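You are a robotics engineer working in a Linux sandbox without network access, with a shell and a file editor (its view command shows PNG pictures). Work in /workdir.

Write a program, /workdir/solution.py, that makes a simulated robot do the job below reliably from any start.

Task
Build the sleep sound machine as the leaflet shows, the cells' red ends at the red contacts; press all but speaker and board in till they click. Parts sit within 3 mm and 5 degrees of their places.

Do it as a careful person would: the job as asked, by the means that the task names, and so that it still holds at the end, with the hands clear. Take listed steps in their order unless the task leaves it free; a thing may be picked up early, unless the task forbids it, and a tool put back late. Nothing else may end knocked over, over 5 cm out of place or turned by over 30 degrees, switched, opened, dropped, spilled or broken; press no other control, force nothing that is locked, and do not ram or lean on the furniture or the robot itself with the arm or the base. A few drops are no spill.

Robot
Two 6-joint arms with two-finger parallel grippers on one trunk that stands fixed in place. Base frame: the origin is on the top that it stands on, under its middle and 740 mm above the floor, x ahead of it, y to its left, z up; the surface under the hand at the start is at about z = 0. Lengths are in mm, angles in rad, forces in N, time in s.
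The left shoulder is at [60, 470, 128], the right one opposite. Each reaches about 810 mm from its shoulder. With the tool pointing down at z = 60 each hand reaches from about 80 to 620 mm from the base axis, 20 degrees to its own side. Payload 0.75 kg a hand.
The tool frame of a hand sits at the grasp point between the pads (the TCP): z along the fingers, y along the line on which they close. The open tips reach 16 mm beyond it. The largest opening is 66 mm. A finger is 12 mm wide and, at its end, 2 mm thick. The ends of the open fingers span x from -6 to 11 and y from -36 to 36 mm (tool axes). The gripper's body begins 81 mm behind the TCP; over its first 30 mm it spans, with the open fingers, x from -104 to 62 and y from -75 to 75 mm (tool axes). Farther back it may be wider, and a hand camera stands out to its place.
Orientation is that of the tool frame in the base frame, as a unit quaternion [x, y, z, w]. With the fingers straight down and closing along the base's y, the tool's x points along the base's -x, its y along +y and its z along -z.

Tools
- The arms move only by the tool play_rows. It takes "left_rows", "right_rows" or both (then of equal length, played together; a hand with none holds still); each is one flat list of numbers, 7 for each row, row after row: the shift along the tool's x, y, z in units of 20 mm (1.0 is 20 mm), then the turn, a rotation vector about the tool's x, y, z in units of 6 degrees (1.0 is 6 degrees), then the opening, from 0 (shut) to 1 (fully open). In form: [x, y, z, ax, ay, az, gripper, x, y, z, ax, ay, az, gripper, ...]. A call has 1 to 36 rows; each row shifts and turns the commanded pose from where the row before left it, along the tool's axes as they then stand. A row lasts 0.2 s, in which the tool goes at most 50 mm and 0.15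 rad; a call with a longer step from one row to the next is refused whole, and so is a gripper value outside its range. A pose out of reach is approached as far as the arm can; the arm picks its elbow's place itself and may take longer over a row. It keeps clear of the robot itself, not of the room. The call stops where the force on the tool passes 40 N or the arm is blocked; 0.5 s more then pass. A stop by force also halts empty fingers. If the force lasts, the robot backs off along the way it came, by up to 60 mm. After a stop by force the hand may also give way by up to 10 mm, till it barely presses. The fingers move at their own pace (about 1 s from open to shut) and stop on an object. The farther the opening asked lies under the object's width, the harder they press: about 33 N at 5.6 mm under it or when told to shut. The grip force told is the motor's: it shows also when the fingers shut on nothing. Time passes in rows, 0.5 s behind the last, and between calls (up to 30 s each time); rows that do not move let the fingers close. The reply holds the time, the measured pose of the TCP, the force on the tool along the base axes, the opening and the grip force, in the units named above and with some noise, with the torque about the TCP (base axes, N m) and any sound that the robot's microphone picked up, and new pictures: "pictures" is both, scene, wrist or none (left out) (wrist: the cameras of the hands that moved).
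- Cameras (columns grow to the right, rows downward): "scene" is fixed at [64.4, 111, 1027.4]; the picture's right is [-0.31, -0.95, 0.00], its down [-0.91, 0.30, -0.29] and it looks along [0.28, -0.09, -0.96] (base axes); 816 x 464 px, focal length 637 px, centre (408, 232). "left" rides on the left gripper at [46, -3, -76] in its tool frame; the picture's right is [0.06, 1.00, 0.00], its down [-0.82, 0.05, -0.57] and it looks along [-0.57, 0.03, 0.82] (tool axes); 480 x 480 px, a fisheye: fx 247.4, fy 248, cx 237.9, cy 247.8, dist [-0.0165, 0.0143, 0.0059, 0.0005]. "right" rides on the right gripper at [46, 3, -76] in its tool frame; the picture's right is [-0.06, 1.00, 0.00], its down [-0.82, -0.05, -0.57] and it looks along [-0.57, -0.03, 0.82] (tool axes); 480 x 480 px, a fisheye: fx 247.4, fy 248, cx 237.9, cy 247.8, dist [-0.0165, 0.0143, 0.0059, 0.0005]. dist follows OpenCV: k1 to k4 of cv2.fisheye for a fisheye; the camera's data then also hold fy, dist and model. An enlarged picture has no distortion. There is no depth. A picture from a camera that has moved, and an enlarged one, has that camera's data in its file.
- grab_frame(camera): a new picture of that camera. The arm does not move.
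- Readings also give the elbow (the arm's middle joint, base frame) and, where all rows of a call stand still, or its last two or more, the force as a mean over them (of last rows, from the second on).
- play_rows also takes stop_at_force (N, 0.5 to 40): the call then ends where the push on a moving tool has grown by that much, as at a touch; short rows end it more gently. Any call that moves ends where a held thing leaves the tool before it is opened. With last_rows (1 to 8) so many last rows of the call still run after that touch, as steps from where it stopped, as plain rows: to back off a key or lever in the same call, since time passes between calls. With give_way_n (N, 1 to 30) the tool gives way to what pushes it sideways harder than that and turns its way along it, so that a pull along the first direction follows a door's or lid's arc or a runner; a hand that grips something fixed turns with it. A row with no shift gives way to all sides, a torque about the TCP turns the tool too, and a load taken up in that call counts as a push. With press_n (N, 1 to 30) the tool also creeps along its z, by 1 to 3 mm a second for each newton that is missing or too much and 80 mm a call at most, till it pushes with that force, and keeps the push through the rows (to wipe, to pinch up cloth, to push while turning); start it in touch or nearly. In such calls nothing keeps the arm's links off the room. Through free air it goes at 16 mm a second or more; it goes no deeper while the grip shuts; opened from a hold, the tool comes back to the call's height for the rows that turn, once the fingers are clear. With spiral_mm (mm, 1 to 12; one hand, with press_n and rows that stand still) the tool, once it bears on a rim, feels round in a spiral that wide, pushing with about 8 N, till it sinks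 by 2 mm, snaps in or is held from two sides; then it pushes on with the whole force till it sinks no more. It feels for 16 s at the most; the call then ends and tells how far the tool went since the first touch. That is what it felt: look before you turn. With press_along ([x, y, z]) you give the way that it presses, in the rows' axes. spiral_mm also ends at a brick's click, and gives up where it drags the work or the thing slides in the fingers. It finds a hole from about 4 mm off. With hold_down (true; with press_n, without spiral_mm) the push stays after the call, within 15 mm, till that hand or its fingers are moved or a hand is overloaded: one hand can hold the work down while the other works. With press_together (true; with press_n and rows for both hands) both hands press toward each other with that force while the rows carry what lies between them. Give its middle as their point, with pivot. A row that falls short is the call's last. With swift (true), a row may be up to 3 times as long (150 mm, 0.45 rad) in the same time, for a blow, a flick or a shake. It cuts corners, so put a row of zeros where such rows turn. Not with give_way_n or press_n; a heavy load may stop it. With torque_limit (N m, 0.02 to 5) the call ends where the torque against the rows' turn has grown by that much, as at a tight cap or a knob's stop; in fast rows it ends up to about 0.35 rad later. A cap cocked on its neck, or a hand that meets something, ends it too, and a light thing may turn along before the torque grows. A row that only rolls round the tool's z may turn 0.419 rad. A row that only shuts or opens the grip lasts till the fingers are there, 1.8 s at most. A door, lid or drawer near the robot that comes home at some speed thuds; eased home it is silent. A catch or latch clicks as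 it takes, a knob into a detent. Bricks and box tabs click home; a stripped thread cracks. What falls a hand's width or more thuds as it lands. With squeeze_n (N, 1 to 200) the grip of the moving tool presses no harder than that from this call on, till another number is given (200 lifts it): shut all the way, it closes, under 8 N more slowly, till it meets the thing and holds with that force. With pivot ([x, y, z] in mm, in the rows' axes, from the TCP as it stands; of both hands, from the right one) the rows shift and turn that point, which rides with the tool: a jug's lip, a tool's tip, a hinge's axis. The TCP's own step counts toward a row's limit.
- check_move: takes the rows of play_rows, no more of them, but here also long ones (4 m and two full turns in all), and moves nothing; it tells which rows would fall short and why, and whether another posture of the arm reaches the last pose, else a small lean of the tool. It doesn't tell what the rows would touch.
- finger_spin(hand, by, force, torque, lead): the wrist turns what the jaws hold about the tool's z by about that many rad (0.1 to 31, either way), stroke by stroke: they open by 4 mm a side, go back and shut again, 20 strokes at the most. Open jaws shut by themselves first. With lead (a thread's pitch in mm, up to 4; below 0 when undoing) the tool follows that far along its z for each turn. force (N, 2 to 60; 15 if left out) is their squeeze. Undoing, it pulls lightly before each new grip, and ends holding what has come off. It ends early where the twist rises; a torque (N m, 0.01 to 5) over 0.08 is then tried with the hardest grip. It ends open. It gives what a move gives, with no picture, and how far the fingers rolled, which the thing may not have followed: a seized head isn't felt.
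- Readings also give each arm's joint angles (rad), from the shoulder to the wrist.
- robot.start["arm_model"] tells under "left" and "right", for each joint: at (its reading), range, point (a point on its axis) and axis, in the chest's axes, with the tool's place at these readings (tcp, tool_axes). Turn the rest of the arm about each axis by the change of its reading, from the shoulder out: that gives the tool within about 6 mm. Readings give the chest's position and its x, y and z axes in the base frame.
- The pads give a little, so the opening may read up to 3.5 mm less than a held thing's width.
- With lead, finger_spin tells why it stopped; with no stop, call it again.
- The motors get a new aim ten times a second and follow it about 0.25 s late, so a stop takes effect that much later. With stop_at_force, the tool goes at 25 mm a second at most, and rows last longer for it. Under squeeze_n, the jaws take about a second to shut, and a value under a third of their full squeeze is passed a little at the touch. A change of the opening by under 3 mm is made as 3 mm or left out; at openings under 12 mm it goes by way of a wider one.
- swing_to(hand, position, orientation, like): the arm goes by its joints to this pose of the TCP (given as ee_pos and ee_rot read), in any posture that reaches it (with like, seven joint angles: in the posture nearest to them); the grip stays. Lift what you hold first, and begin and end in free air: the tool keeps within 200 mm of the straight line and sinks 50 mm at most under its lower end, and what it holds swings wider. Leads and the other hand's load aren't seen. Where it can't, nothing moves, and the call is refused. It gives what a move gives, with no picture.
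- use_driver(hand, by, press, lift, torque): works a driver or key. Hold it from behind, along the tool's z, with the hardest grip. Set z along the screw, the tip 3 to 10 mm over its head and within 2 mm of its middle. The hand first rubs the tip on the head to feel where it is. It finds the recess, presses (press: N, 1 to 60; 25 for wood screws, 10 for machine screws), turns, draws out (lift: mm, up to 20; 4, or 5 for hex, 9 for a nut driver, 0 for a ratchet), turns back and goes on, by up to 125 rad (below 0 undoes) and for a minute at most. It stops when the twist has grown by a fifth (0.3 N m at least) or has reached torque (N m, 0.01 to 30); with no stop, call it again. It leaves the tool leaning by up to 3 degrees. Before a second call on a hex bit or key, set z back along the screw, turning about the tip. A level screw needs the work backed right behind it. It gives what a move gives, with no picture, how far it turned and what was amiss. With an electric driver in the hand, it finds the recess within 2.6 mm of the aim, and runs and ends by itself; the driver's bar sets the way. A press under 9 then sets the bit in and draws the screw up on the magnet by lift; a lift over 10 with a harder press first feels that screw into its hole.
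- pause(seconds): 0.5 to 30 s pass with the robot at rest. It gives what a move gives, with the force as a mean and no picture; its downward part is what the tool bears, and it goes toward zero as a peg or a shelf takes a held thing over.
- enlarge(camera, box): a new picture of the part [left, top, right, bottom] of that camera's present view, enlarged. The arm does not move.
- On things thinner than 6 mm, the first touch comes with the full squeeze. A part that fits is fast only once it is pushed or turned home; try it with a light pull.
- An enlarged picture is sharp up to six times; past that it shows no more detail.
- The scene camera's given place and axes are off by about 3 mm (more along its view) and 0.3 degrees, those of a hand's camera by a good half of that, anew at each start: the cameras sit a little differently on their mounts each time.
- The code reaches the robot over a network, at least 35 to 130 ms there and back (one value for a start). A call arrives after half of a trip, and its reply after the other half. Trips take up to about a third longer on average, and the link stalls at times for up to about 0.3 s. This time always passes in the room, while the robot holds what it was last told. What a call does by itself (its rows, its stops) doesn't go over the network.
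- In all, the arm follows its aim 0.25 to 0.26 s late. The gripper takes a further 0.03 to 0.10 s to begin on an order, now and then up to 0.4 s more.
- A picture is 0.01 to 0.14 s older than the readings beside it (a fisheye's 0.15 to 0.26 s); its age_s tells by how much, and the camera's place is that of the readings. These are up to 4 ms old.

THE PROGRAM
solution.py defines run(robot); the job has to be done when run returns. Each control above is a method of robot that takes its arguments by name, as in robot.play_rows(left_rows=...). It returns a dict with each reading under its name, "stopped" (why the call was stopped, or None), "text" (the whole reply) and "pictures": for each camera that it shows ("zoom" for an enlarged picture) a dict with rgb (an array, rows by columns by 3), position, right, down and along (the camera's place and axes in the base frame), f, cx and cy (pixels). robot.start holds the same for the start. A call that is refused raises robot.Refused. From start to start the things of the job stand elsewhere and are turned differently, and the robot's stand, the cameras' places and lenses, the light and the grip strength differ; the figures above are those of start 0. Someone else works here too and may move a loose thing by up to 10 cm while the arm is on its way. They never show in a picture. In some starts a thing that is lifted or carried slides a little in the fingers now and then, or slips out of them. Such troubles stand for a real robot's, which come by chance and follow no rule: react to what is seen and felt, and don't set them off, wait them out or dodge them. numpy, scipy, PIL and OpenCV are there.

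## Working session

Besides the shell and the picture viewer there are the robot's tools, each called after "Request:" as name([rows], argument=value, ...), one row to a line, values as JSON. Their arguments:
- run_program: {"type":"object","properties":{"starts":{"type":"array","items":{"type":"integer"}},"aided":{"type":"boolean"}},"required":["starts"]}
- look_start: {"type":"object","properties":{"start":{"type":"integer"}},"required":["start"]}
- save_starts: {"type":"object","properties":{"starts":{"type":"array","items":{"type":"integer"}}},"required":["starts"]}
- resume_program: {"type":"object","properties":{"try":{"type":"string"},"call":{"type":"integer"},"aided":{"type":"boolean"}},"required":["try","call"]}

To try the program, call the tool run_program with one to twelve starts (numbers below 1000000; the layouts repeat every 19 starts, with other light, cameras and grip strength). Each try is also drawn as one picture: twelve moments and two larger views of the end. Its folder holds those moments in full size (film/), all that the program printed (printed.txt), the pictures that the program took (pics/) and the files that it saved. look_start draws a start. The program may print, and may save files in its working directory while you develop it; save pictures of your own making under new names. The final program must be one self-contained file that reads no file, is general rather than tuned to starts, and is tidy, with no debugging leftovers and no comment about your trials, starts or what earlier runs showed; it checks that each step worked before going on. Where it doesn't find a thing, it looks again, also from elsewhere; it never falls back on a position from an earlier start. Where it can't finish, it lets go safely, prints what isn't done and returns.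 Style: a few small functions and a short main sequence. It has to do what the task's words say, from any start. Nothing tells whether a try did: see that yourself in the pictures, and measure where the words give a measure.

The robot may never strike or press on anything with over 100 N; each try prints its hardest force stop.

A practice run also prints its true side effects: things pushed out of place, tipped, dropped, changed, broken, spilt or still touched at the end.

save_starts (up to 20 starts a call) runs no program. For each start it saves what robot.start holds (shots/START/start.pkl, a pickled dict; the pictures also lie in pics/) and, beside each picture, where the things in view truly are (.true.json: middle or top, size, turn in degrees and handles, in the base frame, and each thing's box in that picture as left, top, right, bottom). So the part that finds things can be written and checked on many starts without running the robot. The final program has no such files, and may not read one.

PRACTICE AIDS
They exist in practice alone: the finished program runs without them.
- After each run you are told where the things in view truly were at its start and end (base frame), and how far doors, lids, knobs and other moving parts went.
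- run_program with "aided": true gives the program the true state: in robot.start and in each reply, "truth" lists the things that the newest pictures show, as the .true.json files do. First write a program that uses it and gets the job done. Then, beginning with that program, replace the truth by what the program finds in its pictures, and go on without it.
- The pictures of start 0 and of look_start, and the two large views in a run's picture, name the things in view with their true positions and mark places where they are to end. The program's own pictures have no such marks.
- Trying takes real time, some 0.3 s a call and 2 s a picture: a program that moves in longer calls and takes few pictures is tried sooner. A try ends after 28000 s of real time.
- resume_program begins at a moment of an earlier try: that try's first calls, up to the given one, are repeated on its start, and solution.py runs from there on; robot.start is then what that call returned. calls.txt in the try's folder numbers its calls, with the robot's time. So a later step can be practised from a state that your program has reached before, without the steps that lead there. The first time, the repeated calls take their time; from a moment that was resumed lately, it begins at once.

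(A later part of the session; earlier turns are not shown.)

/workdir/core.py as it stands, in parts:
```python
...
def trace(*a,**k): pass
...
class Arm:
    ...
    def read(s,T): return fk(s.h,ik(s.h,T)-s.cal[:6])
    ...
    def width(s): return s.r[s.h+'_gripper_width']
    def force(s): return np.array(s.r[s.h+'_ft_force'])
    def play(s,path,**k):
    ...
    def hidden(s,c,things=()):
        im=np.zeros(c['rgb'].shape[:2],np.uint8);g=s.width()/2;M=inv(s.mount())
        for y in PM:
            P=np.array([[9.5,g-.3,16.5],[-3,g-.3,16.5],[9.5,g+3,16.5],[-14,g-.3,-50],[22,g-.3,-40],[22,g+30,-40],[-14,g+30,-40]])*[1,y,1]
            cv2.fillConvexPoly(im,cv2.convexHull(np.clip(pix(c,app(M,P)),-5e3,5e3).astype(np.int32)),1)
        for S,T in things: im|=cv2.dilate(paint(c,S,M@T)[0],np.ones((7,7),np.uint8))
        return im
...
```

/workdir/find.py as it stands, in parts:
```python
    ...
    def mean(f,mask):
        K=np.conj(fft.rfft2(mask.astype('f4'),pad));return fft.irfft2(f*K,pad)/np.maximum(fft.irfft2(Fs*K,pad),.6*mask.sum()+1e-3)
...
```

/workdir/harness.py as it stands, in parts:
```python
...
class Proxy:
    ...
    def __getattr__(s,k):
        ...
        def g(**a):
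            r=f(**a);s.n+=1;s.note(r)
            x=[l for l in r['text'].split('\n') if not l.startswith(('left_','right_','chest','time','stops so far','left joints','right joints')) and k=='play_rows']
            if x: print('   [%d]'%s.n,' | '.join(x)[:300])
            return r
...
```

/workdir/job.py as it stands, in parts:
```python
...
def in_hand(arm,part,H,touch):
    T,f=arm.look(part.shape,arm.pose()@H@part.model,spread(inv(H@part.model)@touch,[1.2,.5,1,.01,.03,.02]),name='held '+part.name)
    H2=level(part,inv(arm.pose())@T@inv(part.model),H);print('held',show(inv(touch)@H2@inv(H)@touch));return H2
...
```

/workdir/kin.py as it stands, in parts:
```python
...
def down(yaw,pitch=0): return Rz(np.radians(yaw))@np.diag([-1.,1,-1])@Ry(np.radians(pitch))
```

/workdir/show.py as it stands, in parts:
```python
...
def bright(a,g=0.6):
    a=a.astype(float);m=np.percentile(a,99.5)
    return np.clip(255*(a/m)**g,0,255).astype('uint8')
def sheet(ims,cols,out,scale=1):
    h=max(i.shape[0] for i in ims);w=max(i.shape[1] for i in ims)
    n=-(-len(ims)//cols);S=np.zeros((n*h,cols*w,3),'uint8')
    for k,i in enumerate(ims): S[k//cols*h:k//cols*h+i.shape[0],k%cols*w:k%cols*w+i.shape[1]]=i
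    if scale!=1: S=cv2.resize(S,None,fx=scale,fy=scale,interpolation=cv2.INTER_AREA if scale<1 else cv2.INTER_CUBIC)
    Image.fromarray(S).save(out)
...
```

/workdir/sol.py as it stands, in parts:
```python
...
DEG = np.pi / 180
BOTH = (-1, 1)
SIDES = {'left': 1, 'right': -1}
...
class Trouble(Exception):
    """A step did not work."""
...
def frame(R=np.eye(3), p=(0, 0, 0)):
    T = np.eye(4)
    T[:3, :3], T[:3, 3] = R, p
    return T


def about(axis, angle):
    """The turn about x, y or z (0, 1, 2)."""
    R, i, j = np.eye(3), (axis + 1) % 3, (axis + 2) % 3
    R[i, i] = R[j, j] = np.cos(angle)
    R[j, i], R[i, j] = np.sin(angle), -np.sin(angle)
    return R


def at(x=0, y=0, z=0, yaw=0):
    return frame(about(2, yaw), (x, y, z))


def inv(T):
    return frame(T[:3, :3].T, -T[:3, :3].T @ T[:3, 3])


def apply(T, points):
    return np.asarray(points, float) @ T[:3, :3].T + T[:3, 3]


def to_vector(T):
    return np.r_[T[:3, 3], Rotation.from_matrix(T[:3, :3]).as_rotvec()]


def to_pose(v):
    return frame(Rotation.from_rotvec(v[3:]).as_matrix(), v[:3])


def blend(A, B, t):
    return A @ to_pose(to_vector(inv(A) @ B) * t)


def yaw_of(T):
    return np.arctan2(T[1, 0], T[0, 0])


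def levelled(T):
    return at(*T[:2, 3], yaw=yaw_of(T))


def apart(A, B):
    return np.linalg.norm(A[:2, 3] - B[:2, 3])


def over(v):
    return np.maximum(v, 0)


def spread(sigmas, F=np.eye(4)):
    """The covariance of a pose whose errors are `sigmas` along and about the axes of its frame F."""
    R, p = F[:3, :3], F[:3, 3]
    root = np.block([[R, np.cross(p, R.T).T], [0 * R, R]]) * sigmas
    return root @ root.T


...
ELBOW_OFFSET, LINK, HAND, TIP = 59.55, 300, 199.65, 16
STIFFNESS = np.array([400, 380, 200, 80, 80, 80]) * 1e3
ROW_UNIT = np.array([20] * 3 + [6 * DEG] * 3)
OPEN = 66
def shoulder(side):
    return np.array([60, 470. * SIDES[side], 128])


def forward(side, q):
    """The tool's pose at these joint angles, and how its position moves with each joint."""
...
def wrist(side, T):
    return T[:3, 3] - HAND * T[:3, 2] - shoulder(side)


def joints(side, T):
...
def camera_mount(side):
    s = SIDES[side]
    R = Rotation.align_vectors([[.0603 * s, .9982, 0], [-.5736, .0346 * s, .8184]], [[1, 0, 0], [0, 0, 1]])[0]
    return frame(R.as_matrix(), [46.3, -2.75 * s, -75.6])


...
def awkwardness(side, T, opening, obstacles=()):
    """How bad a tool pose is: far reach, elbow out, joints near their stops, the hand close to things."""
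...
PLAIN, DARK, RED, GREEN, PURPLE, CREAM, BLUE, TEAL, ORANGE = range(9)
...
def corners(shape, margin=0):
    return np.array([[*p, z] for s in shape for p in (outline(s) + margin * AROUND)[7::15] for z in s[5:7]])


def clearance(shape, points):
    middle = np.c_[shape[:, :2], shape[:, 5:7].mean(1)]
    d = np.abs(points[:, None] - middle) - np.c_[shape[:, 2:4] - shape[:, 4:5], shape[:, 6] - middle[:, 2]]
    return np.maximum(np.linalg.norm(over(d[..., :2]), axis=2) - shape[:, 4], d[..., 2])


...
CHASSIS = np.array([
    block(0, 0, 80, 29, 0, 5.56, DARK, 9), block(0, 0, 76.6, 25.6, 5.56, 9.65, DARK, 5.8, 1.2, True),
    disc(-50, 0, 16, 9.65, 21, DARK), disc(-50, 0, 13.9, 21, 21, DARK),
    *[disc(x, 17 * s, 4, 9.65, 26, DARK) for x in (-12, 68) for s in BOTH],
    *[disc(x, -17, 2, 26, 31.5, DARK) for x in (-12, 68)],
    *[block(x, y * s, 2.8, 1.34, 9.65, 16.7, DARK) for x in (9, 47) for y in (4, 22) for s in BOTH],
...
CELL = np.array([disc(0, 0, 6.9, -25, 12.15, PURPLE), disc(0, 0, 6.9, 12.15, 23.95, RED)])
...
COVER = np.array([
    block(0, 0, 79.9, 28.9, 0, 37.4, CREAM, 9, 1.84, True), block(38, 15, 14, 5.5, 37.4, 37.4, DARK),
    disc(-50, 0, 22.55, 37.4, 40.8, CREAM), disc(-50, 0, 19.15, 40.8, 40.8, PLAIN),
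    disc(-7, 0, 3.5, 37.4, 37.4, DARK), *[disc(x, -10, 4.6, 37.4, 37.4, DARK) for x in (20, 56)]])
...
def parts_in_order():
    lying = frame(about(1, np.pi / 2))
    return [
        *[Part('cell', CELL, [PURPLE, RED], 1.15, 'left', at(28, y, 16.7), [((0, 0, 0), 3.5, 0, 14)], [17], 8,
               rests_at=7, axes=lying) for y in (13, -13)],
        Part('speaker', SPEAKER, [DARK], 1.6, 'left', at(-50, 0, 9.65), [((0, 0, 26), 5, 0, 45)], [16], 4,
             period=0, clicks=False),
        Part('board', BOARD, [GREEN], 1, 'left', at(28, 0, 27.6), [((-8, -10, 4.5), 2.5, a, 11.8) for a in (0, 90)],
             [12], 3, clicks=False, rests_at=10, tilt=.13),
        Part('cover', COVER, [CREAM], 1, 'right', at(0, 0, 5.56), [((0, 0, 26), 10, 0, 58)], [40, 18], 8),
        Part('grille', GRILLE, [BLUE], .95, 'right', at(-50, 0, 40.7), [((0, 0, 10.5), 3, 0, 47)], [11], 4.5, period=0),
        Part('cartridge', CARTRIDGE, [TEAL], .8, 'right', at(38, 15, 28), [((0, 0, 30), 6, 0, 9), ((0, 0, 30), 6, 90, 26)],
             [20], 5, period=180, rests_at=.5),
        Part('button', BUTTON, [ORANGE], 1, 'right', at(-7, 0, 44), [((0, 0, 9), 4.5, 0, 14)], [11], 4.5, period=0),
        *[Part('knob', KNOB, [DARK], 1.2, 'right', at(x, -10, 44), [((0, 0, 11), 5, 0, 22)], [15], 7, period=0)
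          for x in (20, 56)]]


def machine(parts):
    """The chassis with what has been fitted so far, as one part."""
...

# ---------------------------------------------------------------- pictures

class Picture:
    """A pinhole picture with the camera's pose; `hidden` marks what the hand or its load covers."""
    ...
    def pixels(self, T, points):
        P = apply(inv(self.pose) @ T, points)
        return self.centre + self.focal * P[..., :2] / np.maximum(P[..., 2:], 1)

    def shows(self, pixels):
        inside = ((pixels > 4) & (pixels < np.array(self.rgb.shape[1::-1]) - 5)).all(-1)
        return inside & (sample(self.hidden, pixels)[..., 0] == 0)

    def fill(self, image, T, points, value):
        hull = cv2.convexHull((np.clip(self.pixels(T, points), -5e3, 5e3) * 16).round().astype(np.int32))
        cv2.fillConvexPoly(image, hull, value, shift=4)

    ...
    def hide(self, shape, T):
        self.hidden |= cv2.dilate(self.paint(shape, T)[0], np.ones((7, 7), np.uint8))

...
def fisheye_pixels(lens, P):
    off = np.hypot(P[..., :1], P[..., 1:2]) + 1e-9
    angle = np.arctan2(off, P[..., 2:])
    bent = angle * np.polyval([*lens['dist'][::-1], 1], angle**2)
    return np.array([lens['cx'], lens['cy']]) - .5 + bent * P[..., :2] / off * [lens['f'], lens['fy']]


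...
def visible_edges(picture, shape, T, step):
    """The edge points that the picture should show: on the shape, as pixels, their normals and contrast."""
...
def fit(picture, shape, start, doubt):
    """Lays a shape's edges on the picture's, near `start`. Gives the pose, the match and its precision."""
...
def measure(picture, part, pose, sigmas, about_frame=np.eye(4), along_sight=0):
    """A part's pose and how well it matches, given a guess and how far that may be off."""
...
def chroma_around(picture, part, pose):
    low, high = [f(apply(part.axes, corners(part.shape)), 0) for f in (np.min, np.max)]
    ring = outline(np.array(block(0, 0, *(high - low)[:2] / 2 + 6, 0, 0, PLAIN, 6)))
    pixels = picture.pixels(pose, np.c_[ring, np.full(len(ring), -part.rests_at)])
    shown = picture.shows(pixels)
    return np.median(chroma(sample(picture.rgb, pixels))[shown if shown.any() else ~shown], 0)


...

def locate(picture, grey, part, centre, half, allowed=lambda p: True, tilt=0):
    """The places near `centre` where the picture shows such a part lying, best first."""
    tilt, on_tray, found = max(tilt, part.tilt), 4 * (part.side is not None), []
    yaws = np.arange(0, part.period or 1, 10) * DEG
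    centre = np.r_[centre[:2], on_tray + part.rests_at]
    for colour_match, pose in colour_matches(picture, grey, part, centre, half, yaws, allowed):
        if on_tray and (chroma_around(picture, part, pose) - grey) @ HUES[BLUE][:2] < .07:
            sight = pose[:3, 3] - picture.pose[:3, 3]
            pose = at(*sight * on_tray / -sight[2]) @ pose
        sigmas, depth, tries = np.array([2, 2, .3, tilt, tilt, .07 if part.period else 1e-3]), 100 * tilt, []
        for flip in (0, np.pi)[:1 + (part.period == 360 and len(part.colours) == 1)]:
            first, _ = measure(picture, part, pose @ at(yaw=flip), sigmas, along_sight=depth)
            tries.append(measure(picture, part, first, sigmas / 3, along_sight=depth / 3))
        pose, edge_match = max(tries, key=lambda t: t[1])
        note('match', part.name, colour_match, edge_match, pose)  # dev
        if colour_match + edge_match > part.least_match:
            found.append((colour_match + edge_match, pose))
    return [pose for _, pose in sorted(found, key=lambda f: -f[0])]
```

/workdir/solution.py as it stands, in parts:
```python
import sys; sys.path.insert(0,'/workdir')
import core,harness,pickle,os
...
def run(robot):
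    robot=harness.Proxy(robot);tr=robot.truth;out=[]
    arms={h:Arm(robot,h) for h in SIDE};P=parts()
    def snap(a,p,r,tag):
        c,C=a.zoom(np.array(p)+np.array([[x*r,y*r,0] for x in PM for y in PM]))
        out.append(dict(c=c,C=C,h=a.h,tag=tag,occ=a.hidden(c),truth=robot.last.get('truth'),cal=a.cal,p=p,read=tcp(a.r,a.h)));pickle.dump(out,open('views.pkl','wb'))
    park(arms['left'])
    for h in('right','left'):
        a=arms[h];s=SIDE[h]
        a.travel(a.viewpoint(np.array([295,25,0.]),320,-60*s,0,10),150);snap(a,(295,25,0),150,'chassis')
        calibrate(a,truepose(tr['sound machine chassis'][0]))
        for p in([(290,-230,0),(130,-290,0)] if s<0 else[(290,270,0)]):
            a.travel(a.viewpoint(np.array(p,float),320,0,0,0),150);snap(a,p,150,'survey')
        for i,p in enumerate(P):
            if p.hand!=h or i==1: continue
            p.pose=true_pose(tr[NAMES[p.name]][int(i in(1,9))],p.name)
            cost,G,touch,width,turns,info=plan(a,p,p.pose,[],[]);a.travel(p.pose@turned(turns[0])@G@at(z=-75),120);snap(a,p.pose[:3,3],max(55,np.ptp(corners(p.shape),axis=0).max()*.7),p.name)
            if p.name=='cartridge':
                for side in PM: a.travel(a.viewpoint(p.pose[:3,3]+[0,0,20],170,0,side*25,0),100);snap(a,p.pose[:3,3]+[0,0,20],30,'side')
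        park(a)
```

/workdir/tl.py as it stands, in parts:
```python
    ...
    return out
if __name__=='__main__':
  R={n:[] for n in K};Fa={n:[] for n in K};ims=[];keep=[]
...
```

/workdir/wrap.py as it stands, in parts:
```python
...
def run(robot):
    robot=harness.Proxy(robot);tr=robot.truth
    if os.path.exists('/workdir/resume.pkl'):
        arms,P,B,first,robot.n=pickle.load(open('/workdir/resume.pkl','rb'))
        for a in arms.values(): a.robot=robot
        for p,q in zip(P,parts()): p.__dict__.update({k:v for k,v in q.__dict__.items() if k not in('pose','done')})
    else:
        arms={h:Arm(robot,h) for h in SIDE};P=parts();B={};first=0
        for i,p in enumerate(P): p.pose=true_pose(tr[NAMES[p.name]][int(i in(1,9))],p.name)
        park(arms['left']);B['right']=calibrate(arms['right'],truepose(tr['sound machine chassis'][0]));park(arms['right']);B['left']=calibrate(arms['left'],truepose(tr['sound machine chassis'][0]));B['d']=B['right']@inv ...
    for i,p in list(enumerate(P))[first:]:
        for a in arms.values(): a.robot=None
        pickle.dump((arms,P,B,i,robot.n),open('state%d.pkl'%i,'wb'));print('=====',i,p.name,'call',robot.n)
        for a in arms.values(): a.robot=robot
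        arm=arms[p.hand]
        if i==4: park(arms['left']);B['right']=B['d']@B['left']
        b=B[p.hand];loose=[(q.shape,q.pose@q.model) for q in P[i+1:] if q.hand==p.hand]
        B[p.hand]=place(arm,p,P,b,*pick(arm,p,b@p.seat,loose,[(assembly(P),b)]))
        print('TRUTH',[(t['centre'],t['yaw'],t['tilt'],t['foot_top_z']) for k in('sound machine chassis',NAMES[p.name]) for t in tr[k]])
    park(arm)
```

```bash
cd /workdir; cat > src/d_arm.py <<'E'
# ---------------------------------------------------------------- moving and looking

def line(A, B, step):
    change = to_vector(inv(A) @ B)
    count = int(max(np.linalg.norm(change[:3]) / step, np.linalg.norm(change[3:]) / .1)) + 1
    return [blend(A, B, (k + 1) / count) for k in range(count)]


def within_reach(side, T):
    w = wrist(side, T)
    return at(*w[:2] * min(0, np.sqrt(596**2 - w[2]**2) / np.hypot(*w[:2]) - 1)) @ T


def sweep(side, A, B):
    """A path that arcs round the trunk and turns the hand as its joints allow."""
    ends = np.array([[np.hypot(*T[:2, 3]), np.arctan2(T[1, 3], T[0, 3]), T[2, 3], *joints(side, T)] for T in (A, B)])
    path = [A]
    for t in np.linspace(0, 1, 201)[1:]:
        out, bearing, z, *q = np.array([1 - t, t]) @ ends
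        T = within_reach(side, frame(forward(side, q)[0][:3, :3], about(2, bearing) @ [out, 0, z]))
        change = to_vector(inv(path[-1]) @ T)
        if t == 1 or np.linalg.norm(change[:3]) > 30 or np.linalg.norm(change[3:]) > .11:
            path.append(T)
    return path[1:]


def viewpoint(side, point, distance, spin=0, sideways=0, lean=0):
    """A tool pose from which the hand's camera looks at a point; angles in degrees."""
    s, way, choices = SIDES[side], point - shoulder(side), []
    for pitch in range(-30, 60, 5):
        R = (about(2, np.arctan2(way[1], way[0])) @ about(1, np.pi - pitch * DEG)
             @ about(0, s * sideways * DEG) @ about(2, -s * spin * DEG))
        T = frame(R, point - R @ (camera_mount(side)[:3, 3] + distance * np.array([-.15, 0, .99])))
        choices.append((awkwardness(side, T, OPEN) + .2 * abs(pitch - lean) + over(85 - T[2, 3]), pitch, T))
    return min(choices)[2]


class Arm:
    """An arm and what it has seen. Its poses are true ones: the errors of its readings are taken out."""

    def __init__(self, robot, side):
        self.robot, self.side, self.reply = robot, side, robot.start
        self.lens = robot.start['pictures'][side]
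        self.errors = np.zeros(12)  # of the six joint readings, then of the camera's mount
        self.command, self.opening, self.clicks = self.reading(), OPEN, 0
        self.chassis, self.grey, self.hold, self.loose = None, None, None, []

    def reading(self):
        return frame(Rotation.from_quat(self.reply[self.side + '_ee_rot']).as_matrix(), self.reply[self.side + '_ee_pos'])

    def width(self):
        return self.reply[self.side + '_gripper_width']

    def offset(self, T, angles):
        return forward(self.side, joints(self.side, T) + angles)[0]

    def pose(self):
        return self.offset(self.reading(), self.errors[:6])

    def aim(self):
        return self.offset(self.command, self.errors[:6])

    def camera(self, reading, errors):
        return self.offset(reading, errors[:6]) @ camera_mount(self.side) @ to_pose(errors[6:12])

    def play(self, path, **options):
        """Goes through these poses, a row each. Tells whether it came to the end."""
        for first in range(0, len(path), 36):
            rows = []
            for T in path[first:first + 36]:
                row = (to_vector(inv(self.command) @ self.offset(T, -self.errors[:6])) / ROW_UNIT).round(2)
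                self.command = self.command @ to_pose(row * ROW_UNIT)
                rows += [*row.tolist(), self.opening / OPEN]
            self.reply = self.robot.play_rows(**{self.side + '_rows': rows}, **options)
            self.clicks += any(sound in self.reply['text'] for sound in ('snap', 'click'))
            if self.reply['stopped'] or 'out of reach' in self.reply['text']:
                self.command = self.reading()
                return False
        return True

    def follow(self, path):
        if not self.play(path + path[-1:]):
            raise Trouble(f"the {self.side} arm was stopped: {self.reply['stopped'] or 'out of reach'}")

    def move(self, T, step=6):
        self.follow(line(self.aim(), T, step))

    def set_opening(self, opening):
        self.opening = min(opening, OPEN)
        self.play([self.aim()])

    def allow_for_lag(self, share=1):
        """Counts later moves from where the soft joints have really come to rest."""
        self.command = blend(self.command, self.reading(), share)

    def travel(self, T, height=105):
        A = self.aim()
        A_up, T_up = [within_reach(self.side, at(z=over(height - X[2, 3])) @ X) for X in (A, T)]
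        self.follow(line(A, A_up, 12) + sweep(self.side, A_up, T_up) + line(T_up, T, 12))
        self.allow_for_lag()

    def park(self):
        self.travel(frame(about(1, np.pi), (340, 430 * SIDES[self.side], 200)))

    def descend(self, T, run_up):
        """Comes down to T at a steady pace, in which the joints do not stick and jump."""
        start = at(*run_up) @ T
        return self.play(line(self.aim(), start, 8) + [start] + line(start, T, 2))

    def settle(self, T, up, tolerance):
        """Comes down to T again and again, till it ends there as nearly as asked."""
        for share in (1, .6, .5, .5, .5):
            if not self.descend(T, 16 * up):
                raise Trouble('the hand met something')
            miss = self.pose()[:3, 3] - T[:3, 3]
            note('settle', miss)  # dev
            self.allow_for_lag(share)
            if np.hypot(*miss[:2]) < tolerance and abs(miss[2]) < 2.5:
                break

    def push(self, T, force):
        """With the tool held up at T, aims so far beyond that it presses straight down with this force."""
        gives = forward(self.side, joints(self.side, T))[1] @ [0, 0, -force] / STIFFNESS
        return self.play(line(self.aim(), self.offset(T, gives), 3))

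    def cover_hand(self, picture, tool):
        """Marks what the fingers hide in a picture that is taken with the tool at this pose."""
        finger = np.array([[9.5, -.3, 16.5], [-3, -.3, 16.5], [9.5, 3, 16.5], [-14, -.3, -50],
                           [22, -.3, -40], [22, 30, -40], [-14, 30, -40]]) + [0, self.width() / 2, 0]
        for y in BOTH:
            picture.fill(picture.hidden, tool, finger * [1, y, 1], 1)
        return picture

    def look(self, points):
        """An enlarged picture of these points."""
        camera = self.camera(self.reading(), self.errors)
        P = apply(inv(camera), points)
        P = P[:, :2] / np.maximum(P[:, 2:], 1)
        low, high = np.clip(P.min(0), -1.3, 1.1), np.clip(P.max(0), -1.1, 1.3)
        (u, v), half = (low + high) / 2, max(.16, (high - low).max() / 2)
        ends = fisheye_pixels(self.lens, np.array([[[u + x * half, v + y * half, 1] for x in BOTH] for y in BOTH]))
        box = np.clip([ends[:, 0, 0].max(), ends[0, :, 1].max(), ends[:, 1, 0].min(), ends[1, :, 1].min()], 0, 480)
        shot = self.robot.enlarge(camera=self.side, box=box.astype(int).tolist())['pictures']['zoom']
        rgb = cv2.GaussianBlur(shot['rgb'].astype(np.float32), (0, 0), .6)
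        picture = self.cover_hand(Picture(rgb, shot['f'], (shot['cx'], shot['cy']), camera), self.pose())
        note('look', self, picture)  # dev
        return picture

    def look_at(self, part, pose, margin):
        return self.look(apply(pose @ part.axes, corners(part.shape, margin)))

    def look_around(self, place, half=150):
        self.travel(viewpoint(self.side, np.r_[place[:2], 0], 2.1 * half), 130)
        return self.look([[place[0] + x * half, place[1] + y * half, 0] for x in BOTH for y in BOTH])


E
cat > src/e_job.py <<'E'
# ---------------------------------------------------------------- finding the chassis and the parts

MIDDLE = [(295, 25), (295, 160), (295, -110), (400, 25), (200, 25)]
STATIONS = {'left': [(290, 270), (410, 330), (170, 330), (300, 120), (320, 440), (430, 150)],
            'right': [(290, -230), (130, -290), (410, -290), (300, -80), (300, -400), (-20, -280), (170, -150)]}
CALIBRATION_VIEWS = [(210, 60, 0, 15), (180, 130, -20, 10), (170, 70, 20, 35), (160, 0, -25, 10),
                     (170, -70, -10, 40), (160, -130, 15, 0), (150, -20, 20, 10), (160, 110, 10, -10)]
LIKELY_ERRORS = np.array([1e-5, .005, .005, .05, .05, .07, 1.5, 1.5, 3, .003, .003, .003])


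def on_table(point):
    return point[0] < 480 and np.hypot(*point[:2]) > 100


def search_machine(arm, parts, tilt=0):
    """Looks for the chassis where it was last seen, then all over the middle of the table."""
    for place in ([] if arm.chassis is None else [arm.chassis[:2, 3]]) + MIDDLE:
        for pose in locate(arm.look_around(place), arm.grey, machine(parts), np.array(place), 150, on_table, tilt):
            arm.chassis = levelled(pose)
            return
    raise Trouble('the chassis is not to be seen')


def explain_views(arm, views):
    """Sets the errors and the chassis' place that explain the views best. Gives the worst view's misfit."""
    floor = np.diag(np.square([.2, .2, .2, .002, .002, .001]))
    weights = [np.linalg.inv(np.linalg.cholesky(4 * np.linalg.inv(precision + 1e-3 * np.eye(6)) + floor))
               for _, _, _, precision in views]

    def misfits(x):
        each = [weight @ to_vector(inv(at(*x[12:14], yaw=x[14])) @ arm.camera(reading, x) @ inv(picture.pose) @ pose)
                for (reading, picture, pose, _), weight in zip(views, weights)]
        return np.concatenate(each + [x[:12] / LIKELY_ERRORS])

    best = least_squares(misfits, np.r_[arm.errors, arm.chassis[:2, 3], yaw_of(arm.chassis)],
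                         x_scale=np.r_[LIKELY_ERRORS, 1, 1, .01], loss='soft_l1')
    arm.errors, arm.chassis = best.x[:12], at(*best.x[12:14], yaw=best.x[14])
    note('cal', best.x, np.sqrt((best.fun[:-12].reshape(-1, 6) ** 2).mean(1)))  # dev
    return np.sqrt((best.fun[:-12].reshape(-1, 6) ** 2).mean(1)).max()


def view_from_all_sides(arm, chassis):
    """Takes views of the bare chassis, and learns the arm's errors a little better from each."""
    views = []
    for view in CALIBRATION_VIEWS:
        arm.travel(viewpoint(arm.side, arm.chassis[:3, 3] + [0, 0, 12], *view), 80)
        picture = arm.look_at(chassis, arm.chassis, 25 if len(views) < 2 else 10)
        for pose in locate(picture, None, chassis, arm.chassis[:3, 3], 30, tilt=.06 if len(views) < 3 else .02)[:1]:
            pose, _, precision = fit(picture, CHASSIS, pose, spread([1, 1, 2, .02, .02, .01]))
            views.append((arm.reading(), picture, pose, precision))
            explain_views(arm, views)
    return views


def calibrate(arm, parts):
    """Learns the errors of an arm's joint readings and camera mount, and the table's colour."""
    for _ in range(3):
        arm.errors = np.zeros(12)
        search_machine(arm, parts, tilt=.07)
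        views = view_from_all_sides(arm, machine(parts))
        if len(views) < 6:
            continue
        for k, (reading, picture, _, _) in enumerate(views):
            picture.pose = arm.camera(reading, arm.errors)
            pose, match, precision = fit(picture, CHASSIS, arm.chassis, spread([1, 1, 1, .01, .01, .01]))
            views[k] = reading, picture, pose, precision * (match > .4)
            note('fit', picture, 'cal', CHASSIS, arm.chassis, pose, match)  # dev
        if explain_views(arm, views) < 3 and sum(precision.any() for *_, precision in views) >= 6:
            arm.grey = np.median([chroma_around(picture, machine(parts), pose) for _, picture, pose, _ in views], 0)
            return
    raise Trouble(f'the views of the {arm.side} camera do not agree')


def clear_of_machine(arm):
    return lambda point: on_table(point) and clearance(CHASSIS[:1], apply(inv(arm.chassis), [[*point[:2], 0]])).min() > 3


def survey(arm, parts, place):
    """Notes the parts that lie around a place."""
    picture = arm.look_around(place)
    for part in {p.name: p for p in parts if p.side == arm.side and not p.done}.values():
        for pose in locate(picture, arm.grey, part, np.array(place), 150, clear_of_machine(arm)):
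            arm.loose = [seen for seen in arm.loose if apart(seen[1], pose) > 12] + [(part, pose)]
    note('survey', place, arm.loose)  # dev


def find(arm, part, parts):
    """Yields the places where such a part has been seen. When they run out, it looks farther afield."""
    places = list(STATIONS[arm.side])
    while True:
        seen = [entry for entry in arm.loose if entry[0].name == part.name]
        if seen:
            arm.loose = [entry for entry in arm.loose if entry is not seen[0]]
            yield seen[0][1]
            places.insert(0, seen[0][1][:2, 3])
        elif places:
            survey(arm, parts, places.pop(0))
        else:
            return


# ---------------------------------------------------------------- picking

@dataclass
class Hold:
    part: Part
    pads: np.ndarray           # the point between the pads that touches the part, in the tool frame
    in_hand: np.ndarray        # the part's pose in the tool frame
    width: float
    origin: np.ndarray = None  # the part's pose where it is taken up
    seat: np.ndarray = None    # and on the chassis, turned as suits the arm


def ways_to_hold(part):
    """Yields each grip, with the hand upright or leaning, and how much that counts against it."""
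    for pitch in (0, -8, 8, -16, 16, -24, 24, -32, 32):
        for point, depth, closing, width in part.grips:
            pads = at(3.3, 0, TIP - depth + 5 * abs(np.sin(pitch * DEG)))
            for roll in (0, -8, 8) if part.shape is CELL else (0,):
                for flip in (0, 180) if part.period else (0,):
                    R = about(2, (closing + flip) * DEG) @ about(1, np.pi + pitch * DEG) @ about(0, roll * DEG)
                    yield .35 * abs(pitch) + .6 * abs(roll), Hold(part, pads, pads @ inv(frame(R, point)), width)


def best_turn(side, hold, pose, opening, rise, obstacles):
    """The least awkward of the poses that look the same, and how awkward it is."""
    def cost(turned):
        T = turned @ inv(hold.in_hand)
        return (awkwardness(side, T, min(opening, OPEN), obstacles) + awkwardness(side, at(z=rise) @ T, opening)
                + .01 * abs(joints(side, T)[5]))

    turns = [pose @ at(yaw=angle * DEG) for angle in range(0, 360, hold.part.period or 15)]
    return min(((cost(turned), turned) for turned in turns), key=lambda choice: choice[0])


def plan_hold(arm, part, pose, parts):
    """The grip that suits both the place where the part lies and its seat, and how awkward it is."""
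    loose = [(p.shape, T @ p.axes) for p, T in arm.loose if apart(T, pose) < 160]
    best = np.inf, None
    for cost, hold in ways_to_hold(part):
        if cost < best[0]:
            to_take, hold.origin = best_turn(arm.side, hold, pose, hold.width + 14, 30, loose)
            to_fit, seat = best_turn(arm.side, hold, arm.chassis @ part.seat, hold.width + 6, part.hovers[0] + 16,
                                     [(machine(parts).shape, arm.chassis)])
            hold.seat = inv(arm.chassis) @ seat
            best = min(best, (cost + to_take + to_fit, hold), key=lambda choice: choice[0])
    note('plan', part.name, best[0], best[1])  # dev
    return best


def approach(arm, part, parts):
    """Brings the hand over such a part, makes sure that it is still there, and gives the grip for it."""
    for pose in find(arm, part, parts):
        _, hold = plan_hold(arm, part, pose, parts)
        arm.opening = OPEN
        arm.travel(hold.origin @ inv(hold.in_hand) @ at(z=-75), 120)
        found = locate(arm.look_at(part, pose, 30), arm.grey, part, pose[:3, 3], 25, clear_of_machine(arm), leeway=.2)
        if found:
            pose = min(found, key=lambda T: apart(T, pose))
            return plan_hold(arm, part, pose, parts)[1]
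    raise Trouble(f'no {part.name} is to be seen')


def take(arm, hold):
    """Measures a part from close above, closes the fingers on it and lifts it."""
    part, grasp = hold.part, inv(hold.in_hand)
    arm.opening = min(hold.width + 16, OPEN)
    arm.travel(hold.origin @ grasp @ at(z=-32), 0 if np.trace(inv(arm.pose()) @ hold.origin @ grasp) > 3.9 else 90)
    sigmas = [1, 1, .2 + 12 * part.tilt, part.tilt / 3, part.tilt / 3, .03 if part.period else 1e-3]
    pose, match = measure(arm.look_at(part, hold.origin, 6), part, hold.origin, sigmas)
    if match < .25:
        raise Trouble(f'the {part.name} is no longer under the hand')
    T, up, top = pose @ grasp, pose[:3, 2], corners(part.shape)[:, 2].max() if part.shape is not CELL else 7
    arm.settle(at(*up * (8 + min(top - apply(grasp, [0, 0, TIP])[2], 16))) @ T, up, .8)
    arm.descend(T, 28 * up)
    note('grasp', arm.pose()[:3, 3] - T[:3, 3])  # dev
    hold.origin, hold.in_hand = pose, inv(arm.pose()) @ pose
    hold.in_hand[1, 3] = inv(grasp)[1, 3]
    arm.set_opening(0)
    arm.hold = hold
    note('width', arm.width())  # dev
    arm.move(at(*up * 35) @ arm.aim(), 5)
    measure_in_hand(arm, [1, .5, .6, .008, .01, .02])


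def measure_in_hand(arm, sigmas):
    hold, tool = arm.hold, arm.pose()
    if not -4.5 < arm.width() - hold.width < 2:
        raise Trouble(f'the fingers do not hold the {hold.part.name} as planned')
    pose = tool @ hold.in_hand
    pose, match = measure(arm.look_at(hold.part, pose, 8), hold.part, pose, sigmas, inv(hold.in_hand) @ hold.pads)
    note('held', to_vector(inv(hold.pads) @ inv(tool) @ pose @ inv(hold.in_hand) @ hold.pads), match)  # dev
    hold.in_hand = inv(tool) @ pose


# ---------------------------------------------------------------- fitting

def view_past_load(arm, T, shape):
    """A tool pose near T from which much of the machine shows beside the part in the hand."""
    hold, points, choices = arm.hold, apply(arm.chassis, corners(shape)), []
    picture = arm.cover_hand(Picture(np.zeros((200, 200, 3)), 85, (100, 100), camera_mount(arm.side)), np.eye(4))
    picture.hide(hold.part.shape, hold.in_hand @ hold.part.axes)
    for x in (0, -35, -70):
        for y in (0, -40, 40, -80, 80):
            view = at(*T[:2, :3] @ [x, y, 0]) @ T
            shown = picture.shows(picture.pixels(inv(view), points)).mean()
            choices.append((.3 * np.hypot(x, y) + awkwardness(arm.side, view, OPEN) - 100 * min(shown, .7), x, y, view))
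    return min(choices)[3]


def measure_machine(arm, parts):
    """Measures where the chassis now stands. Gives the picture, or None if it is not where it was."""
    whole = machine(parts)
    picture = arm.look_at(whole, arm.chassis, 10)
    if arm.hold:
        picture.hide(arm.hold.part.shape, arm.pose() @ arm.hold.in_hand @ arm.hold.part.axes)
    pose, _ = measure(picture, whole, arm.chassis, [3, 3, .4, .003, .003, .04])
    pose, match = measure(picture, whole, levelled(pose), [.7, .7, .4, .003, .003, .01])
    if match > .4:
        arm.chassis = pose
        return picture


def line_up(arm, parts):
    """Measures part and machine anew and hovers over the seat. Gives the tool's pose with the part home."""
    hold = arm.hold
    high = at(z=max(hold.part.hovers[0] + 18, 45))
    for _ in range(3):
        arm.travel(view_past_load(arm, high @ arm.chassis @ hold.seat @ inv(hold.in_hand), machine(parts).shape))
        measure_in_hand(arm, [.7, .3, .5, .008, .015, .01])
        if measure_machine(arm, parts):
            home = arm.chassis @ hold.seat @ inv(hold.in_hand)
            arm.move(high @ home, 10)
            for height in hold.part.hovers:
                arm.settle(at(z=height) @ home, UP, .5)
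            return home
        search_machine(arm, parts)
    raise Trouble('the chassis does not show clearly')


def press_home(arm, T, part):
    """Pushes down ever harder, till the part clicks; one that does not click is only set down."""
    clicks = arm.clicks
    for force in range(8, 50, 4) if part.clicks else (6,):
        rest = at(z=arm.pose()[2, 3] - T[2, 3]) @ T
        pushed = arm.push(rest, force)
        note('push', force, arm, T)  # dev
        if arm.clicks > clicks or not pushed:
            break
    arm.push(at(z=arm.pose()[2, 3] - T[2, 3]) @ T, 1)
    note('push', 1, arm, T)  # dev


def insert(arm, parts):
    """Lowers the held part into its seat, trying a little to each side if it stands on a rim."""
    hold, part, clicks = arm.hold, arm.hold.part, arm.clicks
    home = line_up(arm, parts)
    for nudge in NUDGES:
        T = at(*nudge) @ home
        arm.descend(at(z=-2) @ T, (part.hovers[-1] + 16) * UP)
        note('push', 0, arm, home)  # dev
        if arm.pose()[2, 3] - T[2, 3] < part.proud:
            if arm.clicks == clicks:
                press_home(arm, T, part)
            return arm.clicks > clicks
    raise Trouble(f'the {part.name} does not go into its seat')


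def release(arm):
    arm.set_opening(arm.hold.width + 6)
    arm.hold = None
    arm.move(at(z=30) @ arm.pose(), 4)
    arm.opening = OPEN


def inspect(arm, part, parts):
    """How far a part is from its seat: sideways, upwards and in tilt."""
    arm.travel(viewpoint(arm.side, arm.chassis[:3, 3] + [0, 0, 25], 160, 60, 0, 15), 80)
    picture = measure_machine(arm, parts)
    if picture:
        seat = arm.chassis @ part.seat
        pose, match = measure(picture, part, seat, [1.5, 1.5, 2, .03, .03, .03 if part.period else 1e-3])
        note('seated', part.name, to_vector(inv(seat) @ pose), match)  # dev


def mount(arm, part, parts):
    take(arm, approach(arm, part, parts))
    insert(arm, parts)
    release(arm)
    part.done = True
    inspect(arm, part, parts)


UP = np.array([0, 0, 1.])
NUDGES = [(0, 0), (1, 0), (-1, 0), (0, 1), (0, -1), (1.5, 1.5), (-1.5, -1.5), (1.5, -1.5), (-1.5, 1.5)]


def run(robot):
    parts, arms = parts_in_order(), {side: Arm(robot, side) for side in SIDES}
    arms['left'].park()
    calibrate(arms['right'], parts)
    arms['right'].park()
    calibrate(arms['left'], parts)
    build(arms, parts)


def build(arms, parts):
    for part in parts:
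        if part.done:
            continue
        note('state', arms, parts)  # dev
        if part.shape is COVER:
            arms['left'].park()
            search_machine(arms['right'], parts)
        mount(arms[part.side], part, parts)
    arms['right'].park()
E
python3 - <<'E'
import re
p='/workdir/src/c_vision.py';s=open(p).read()
s=s.replace("allowed=lambda p: True, tilt=0):","allowed=lambda p: True, tilt=0, leeway=0):")
s=s.replace("""        if colour_match + edge_match > part.least_match:
            found.append((colour_match + edge_match, pose))""","""        if colour_match + edge_match > part.least_match - leeway and all(apart(pose, T) > 10 for _, T in found):
            found.append((colour_match + edge_match, pose))""")
open(p,'w').write(s)
p='/workdir/src/b_parts.py';s=open(p).read()
s=s.replace("[PURPLE, RED], 1.15,","[PURPLE, RED], 1.1,").replace("[CREAM], 1, 'right'","[CREAM], 1.35, 'right'").replace("[TEAL], .8,","[TEAL], 1,")
open(p,'w').write(s)
E
cat > devrun.py <<'E'
"""dev wrapper: logs, pickles state"""
import sys,pickle,os,time,traceback,numpy as np,cv2,importlib
sys.path.insert(0,'/workdir')
np.set_printoptions(suppress=True,precision=2,linewidth=220)
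K=np.array([1,1,1,57.3,57.3,57.3])
class Proxy:
    def __init__(s,robot): s._r=robot;s.start=robot.start;s.Refused=robot.Refused;s.n=0;s.truth=robot.start.get('truth');s.last=robot.start
    def __getattr__(s,k):
        f=getattr(s._r,k)
        def g(**a):
            r=f(**a);s.n+=1;s.last=r
            if r.get('pictures'): s.truth=r.get('truth')
            x=[l for l in r['text'].split('\n') if not l.startswith(('left_','right_','chest','time','stops so far','left joints','right joints')) and k!='enlarge']
            if x: print('   [%d]'%s.n,' | '.join(x)[:400])
            return r
        return g
def setup(sol,robot):
    sys.stdout=open('log.txt','w',buffering=1);P=Proxy(robot);pics=[];os.makedirs('dev',exist_ok=True)
    def note(kind,*a):
        if kind=='look':
            arm,pic=a;pic.id=P.n;pic.meta=dict(side=arm.side,truth=P.truth,reading=arm.reading(),errors=arm.errors,width=arm.width(),grey=arm.grey,fits=[],chassis=arm.chassis)
        elif kind=='fit':
            pic,name,S,T0,T,m=a
            if not hasattr(pic,'meta'): return
            pic.meta['fits'].append((name,S,T0,T,m,pic.pose))
            pickle.dump(dict(pic.meta,rgb=np.clip(pic.rgb+.5,0,255).astype('uint8'),focal=pic.focal,centre=pic.centre+.5,pose=pic.pose,hidden=np.packbits(pic.hidden>0)),open('dev/%04d.pkl'%pic.id,'wb'))
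            if sys._getframe(2).f_code.co_name!='locate': print('  fit %d %s %.2f'%(pic.id,name,m),sol.to_vector(sol.inv(T0)@T)*K)
        elif kind=='match': print('  match %d %s %.2f+%.2f'%(P.n,*a[:3]),a[3][:3,3].round(1),'%.0f'%(sol.yaw_of(a[3])*57.3))
        elif kind=='cal':
            x,r=a
            if sys._getframe(2).f_code.co_name=='calibrate': print('cal',x[1:6]*57.3,x[6:9],x[9:12]*57.3,x[12:14],'%.1f'%(x[14]*57.3),'rms',r)
        elif kind=='survey': print('  survey',a[0],[(p.name,*T[:2,3].round().astype(int).tolist()) for p,T in a[1]])
        elif kind=='plan': print('  plan %s %.1f'%a[:2],'axis',a[2].in_hand[2,:3],'w',a[2].width)
        elif kind=='push':
            F,arm,T=a;h=arm.hold
            d=sol.to_vector(sol.inv(arm.chassis@h.part.seat)@arm.pose()@h.in_hand@sol.inv(h.seat)@h.part.seat)*K if h else (arm.pose()-T)[:3,3]
            print('  push',F,d,'F',np.array(arm.reply[arm.side+'_ft_force']),arm.width())
        elif kind in('held',): print('  held',a[0]*K,'%.2f'%a[1])
        elif kind=='seated': print('SEATED',a[0],a[1]*K,'%.2f'%a[2]);print('TRUTH',[(t['name'][-7:],t['centre'],t['yaw'],t['tilt'],t['foot_top_z']) for t in P.truth or [] if 'chassis' in t['name'] or a[0] in t['name'].split()[-1]])
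        elif kind=='state':
            arms,parts=a;i=sum(p.done for p in parts);print('=====',i,'call',P.n,'t %.0f'%P.last['time'])
            pickle.dump(({h:{k:(v if k!='loose' else [(parts.index(p),T) for p,T in v]) for k,v in arm.__dict__.items() if k not in('robot','reply','hold')} for h,arm in arms.items()},[p.done for p in parts],P.n),open('state%d.pkl'%i,'wb'))
        else: print('  ',kind,*a)
    sol.note=note;return P
def restore(sol,P,file):
    A,done,P.n=pickle.load(open(file,'rb'));parts=sol.parts_in_order();arms={}
    for p,d in zip(parts,done): p.done=d
    for h,d in A.items():
        a=arms[h]=sol.Arm.__new__(sol.Arm);a.__dict__.update(d,robot=P,reply=P.start,hold=None,loose=[(parts[i],T) for i,T in d['loose']])
    return arms,parts
def main(robot,source,resume=None,patch=None):
    import types
    sol=types.ModuleType('sol');sys.modules['sol']=sol;exec(compile(source,'sol.py','exec'),sol.__dict__);P=setup(sol,robot)
    if patch: patch(sol)
    try:
        if resume: sol.build(*restore(sol,P,resume))
        else: sol.run(P)
    except Exception: traceback.print_exc(file=sys.stdout)
    print('END t %.0f calls %d'%(P.last['time'],P.n))
E
cat > mk.py <<'E'
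"""python3 mk.py dev [resume.pkl] [patchfile] | final"""
import sys,glob
src=''.join(open(f).read() for f in sorted(glob.glob('/workdir/src/*.py')));open('/workdir/sol.py','w').write(src);compile(src,'sol.py','exec')
if sys.argv[1]=='final': open('/workdir/solution.py','w').write(''.join(l for l in src.splitlines(True) if not l.rstrip().endswith('# dev')))
else:
    res=sys.argv[2] if len(sys.argv)>2 and sys.argv[2]!='-' else None;patch=open(sys.argv[3]).read() if len(sys.argv)>3 else 'patch=None'
    open('/workdir/solution.py','w').write("import sys;sys.path.insert(0,'/workdir')\nimport devrun\n%s\nSRC=%r\ndef run(robot): devrun.main(robot,SRC,%r,patch)\n"%(patch,src,res and '/workdir/'+res))
E
cat > vv.py <<'E'
"""python3 vv.py run ids... : overlay sheet -> /workdir/pics/v.png"""
import sys,pickle,glob,numpy as np,cv2,sol
from show import bright,sheet
def load(f):
    d=pickle.load(open(f,'rb'));p=sol.Picture(d['rgb'].astype('f4'),d['focal'],d['centre'],d['pose']);p.hidden=np.unpackbits(d['hidden']).reshape(p.hidden.shape);return p,d
def draw(p,fits,title=''):
    im=np.ascontiguousarray(bright(p.rgb))
    cv2.drawContours(im,cv2.findContours(p.hidden.copy(),cv2.RETR_LIST,cv2.CHAIN_APPROX_SIMPLE)[0],-1,(0,90,255),1)
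    for name,S,T0,T,m,pose in fits:
        p.pose=pose
        for u in sol.visible_edges(p,S,T,max(.8,np.ptp(sol.corners(S),axis=0).max()/70))[1]: cv2.circle(im,tuple((u*16).astype(int).tolist()),12,(255,255,0),-1,cv2.LINE_AA,4)
        title+=' %s %.2f'%(name[:5],m)
    cv2.putText(im,title,(4,14),0,.45,(255,0,255),1);return im
if __name__=='__main__':
    run=glob.glob('/workdir/runs/%s*'%sys.argv[1])[0];ims=[]
    for i in sys.argv[2:]:
        p,d=load(run+'/dev/%04d.pkl'%int(i));last={}
        for f in d['fits']: last[f[0],tuple((f[3][:2,3]/25).round())]=f
        ims.append(draw(p,last.values(),i))
    sheet(ims,min(3,len(ims)),'/workdir/pics/v.png')
E
python3 mk.py dev && echo ok
```

```text
ok
```

Request:
run_program(starts=[0], aided=true)

```text
start 0: the program crashed; ended at 129 s after 38 calls; force stops 0; side effects: none; picture: runs/019_start0/film.png
truly, at the start (base frame, mm): sound machine chassis middle [357.0, 25.0, 17.0], turned 17.0 degrees; small speaker middle [273.0, 222.0, 19.0], turned -89.0 degrees; circuit board middle [371.0, 354.0, 25.0], turned 169.0 degrees; lithium cell middle [248.0, 327.0, 11.0], turned -89.0 degrees; lithium cell middle [293.0, 328.0, 11.0], turned 91.0 degrees; sound machine cover middle [389.0, -260.0, 25.0], turned -96.0 degrees; speaker grille middle [292.0, -195.0, 12.0], turned -96.0 degrees; sound cartridge middle [318.0, -313.0, 23.0], turned -96.0 degrees; power button middle [316.0, -258.0, 11.0], turned -96.0 degrees; control knob middle [267.0, -248.0, 12.0], turned -96.0 degrees; control knob middle [166.0, -340.0, 8.0], turned -150.0 degrees; cover tray middle [332.0, -254.0, 6.0], turned -96.0 degrees; cell tray middle [319.0, 276.0, 7.0], turned -89.0 degrees; leaflet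 middle [584.0, 38.0, 133.0], turned -95.0 degrees
truly, at the end (base frame, mm): sound machine chassis middle [357.0, 25.0, 17.0], turned 17.0 degrees; small speaker middle [273.0, 222.0, 19.0], turned -89.0 degrees; circuit board middle [371.0, 354.0, 25.0], turned 169.0 degrees; lithium cell middle [248.0, 327.0, 11.0], turned -89.0 degrees; lithium cell middle [293.0, 328.0, 11.0], turned 91.0 degrees; sound machine cover middle [389.0, -260.0, 25.0], turned -96.0 degrees; speaker grille middle [292.0, -195.0, 12.0], turned -96.0 degrees; sound cartridge middle [318.0, -313.0, 23.0], turned -96.0 degrees; power button middle [316.0, -258.0, 11.0], turned -96.0 degrees; control knob middle [267.0, -248.0, 12.0], turned -96.0 degrees; control knob middle [166.0, -340.0, 8.0], turned -150.0 degrees; leaflet middle [584.0, 38.0, 133.0], turned -95.0 degrees; cell tray middle [319.0, 276.0, 7.0], turned -89.0 degrees; cover tray middle [332.0, -254.0, 6.0], turned -96.0 degrees
Traceback (most recent call last):
  File "solution.py", line 5, in run
    def run(robot): devrun.main(robot,SRC,None,patch)
                    ~~~~~~~~~~~^^^^^^^^^^^^^^^^^^^^^^
  File "/workdir/devrun.py", line 59, in main
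    print('END t %.0f calls %d'%(P.last['time'],P.n))
                                 ~~~~~~^^^^^^^^
KeyError: 'time'
```

```bash
cd /workdir; cat runs/019*/log.txt | cut -c1-200
```

```text
  match 3 chassis 0.81+0.87 [355.8  26.4   0.7] 17
  match 3 chassis 0.37+0.20 [255.6 181.8   3.2] 81
  match 5 chassis 0.77+0.94 [357.2  25.    0.2] 17
  match 7 chassis 0.98+0.89 [357.   24.   -0.8] 17
  match 9 chassis 0.89+1.01 [357.3  24.1   0.3] 17
  match 11 chassis 0.71+0.86 [358.3  23.7   0. ] 17
  match 13 chassis 0.93+0.43 [348.1  21.3   0.6] 16
  match 15 chassis 0.68+0.73 [358.3  25.8   0.6] 17
  match 17 chassis 1.01+0.87 [358.3  24.4  -0.3] 16
  match 19 chassis 0.68+0.94 [358.4  24.7  -0.1] 16
  fit 5 cal 0.94 [ 0.11 -0.08  0.13 -0.15 -0.04 -0.02]
  fit 7 cal 0.89 [-0.03 -0.19 -0.11  0.05 -0.12  0.02]
  fit 9 cal 1.01 [-0.04  0.11  0.34  0.06 -0.03  0.02]
  fit 11 cal 0.86 [ 0.05 -0.38 -0.1   0.1  -0.08 -0.03]
  fit 13 cal 0.91 [0.35 0.13 0.14 0.14 0.12 0.02]
  fit 15 cal 0.73 [ 0.5   0.88  0.32 -0.04 -0.13  0.15]
  fit 17 cal 0.87 [-0.03 -0.06 -0.11 -0.23  0.11  0.09]
  fit 19 cal 0.94 [ 0.09  0.01 -0.08 -0.27  0.06 -0.02]
cal [ 0.14 -0.17 -0.38  0.05  0.64] [ 0.36 -0.62 -0.95] [-0.08 -0.01 -0.01] [358.35  24.66] 16.4 rms [0.42 0.56 0.6  0.56 0.47 2.16 0.86 0.7 ]
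  match 22 chassis 0.81+0.80 [358.   22.3  -2. ] 17
  match 24 chassis 0.78+0.90 [359.6  25.4  -2. ] 17
  match 26 chassis 0.72+0.96 [358.5  26.4  -0.9] 16
  match 28 chassis 0.89+0.99 [357.7  24.5   0.1] 16
  match 30 chassis 0.77+0.97 [357.7  25.1  -0.1] 17
  match 32 chassis 0.89+0.98 [357.7  25.3   0.2] 17
  match 34 chassis 0.85+0.78 [357.6  25.7  -0.1] 17
  match 36 chassis 1.01+0.87 [357.5  25.9  -0.1] 17
  match 38 chassis 0.71+0.82 [357.7  25.7   0.1] 17
  fit 24 cal 0.90 [-0.04  0.31  0.12  0.27  0.01  0.05]
  fit 26 cal 0.95 [ 0.12  0.05 -0.23 -0.01 -0.19 -0.11]
  fit 28 cal 0.99 [ 0.   -0.18 -0.03 -0.6   0.03 -0.05]
  fit 30 cal 0.97 [-0.05  0.04  0.04  0.16  0.02 -0.03]
  fit 32 cal 0.97 [-0.05 -0.08  0.09 -0.14 -0.09  0.02]
  fit 34 cal 0.78 [-0.04 -0.04 -0.07 -0.03  0.28  0.03]
  fit 36 cal 0.87 [-0.01  0.07 -0.05  0.31  0.05  0.1 ]
  fit 38 cal 0.82 [ 0.08 -0.05  0.12  0.11 -0.06  0.01]
cal [ 0.03  0.08 -0.29 -0.13  0.19] [ 0.21 -0.66 -4.46] [-0.02 -0.15 -0.09] [357.63  25.71] 16.6 rms [0.78 0.89 1.22 0.45 0.46 0.74 0.86 0.41]
Traceback (most recent call last):
  File "/workdir/devrun.py", line 57, in main
    else: sol.run(P)
          ~~~~~~~^^^
  File "sol.py", line 978, in run
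    build(arms, parts)
    ~~~~~^^^^^^^^^^^^^
  File "sol.py", line 985, in build
    note('state', arms, parts)  # dev
    ~~~~^^^^^^^^^^^^^^^^^^^^^^
  File "/workdir/devrun.py", line 41, in note
    arms,parts=a;i=sum(p.done for p in parts);print('=====',i,'call',P.n,'t %.0f'%P.last['time'])
                                                                                  ~~~~~~^^^^^^^^
KeyError: 'time'
```

```bash
cd /workdir; wc -l src/*; python3 - <<'E'
p='/workdir/devrun.py';s=open(p).read()
s=s.replace("s.n+=1;s.last=r","s.n+=1;s.last=r if 'time' in r else s.last").replace("P.last['time']","P.last.get('time',0)")
open(p,'w').write(s)
p='/workdir/src/e_job.py';s=open(p).read()
old=s[s.index("        for pose in locate(picture, None, chassis"):s.index("    return views\n")]
new='''        found = locate(picture, None, chassis, arm.chassis[:3, 3], 30, tilt=.06) if len(views) < 3 else []
        pose, match, precision = max((fit(picture, CHASSIS, pose, spread([1.5, 1.5, 2, .02, .02, .01]))
                                      for pose in found + [arm.chassis]), key=lambda result: result[1])
        if match > .5:
            views.append((arm.reading(), picture, pose, precision))
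            explain_views(arm, views)
'''
s=s.replace(old,new);open(p,'w').write(s)
E
python3 mk.py dev
```

```text
  153 src/a_geometry.py
  113 src/b_parts.py
  252 src/c_vision.py
  156 src/d_arm.py
  316 src/e_job.py
  990 total
```

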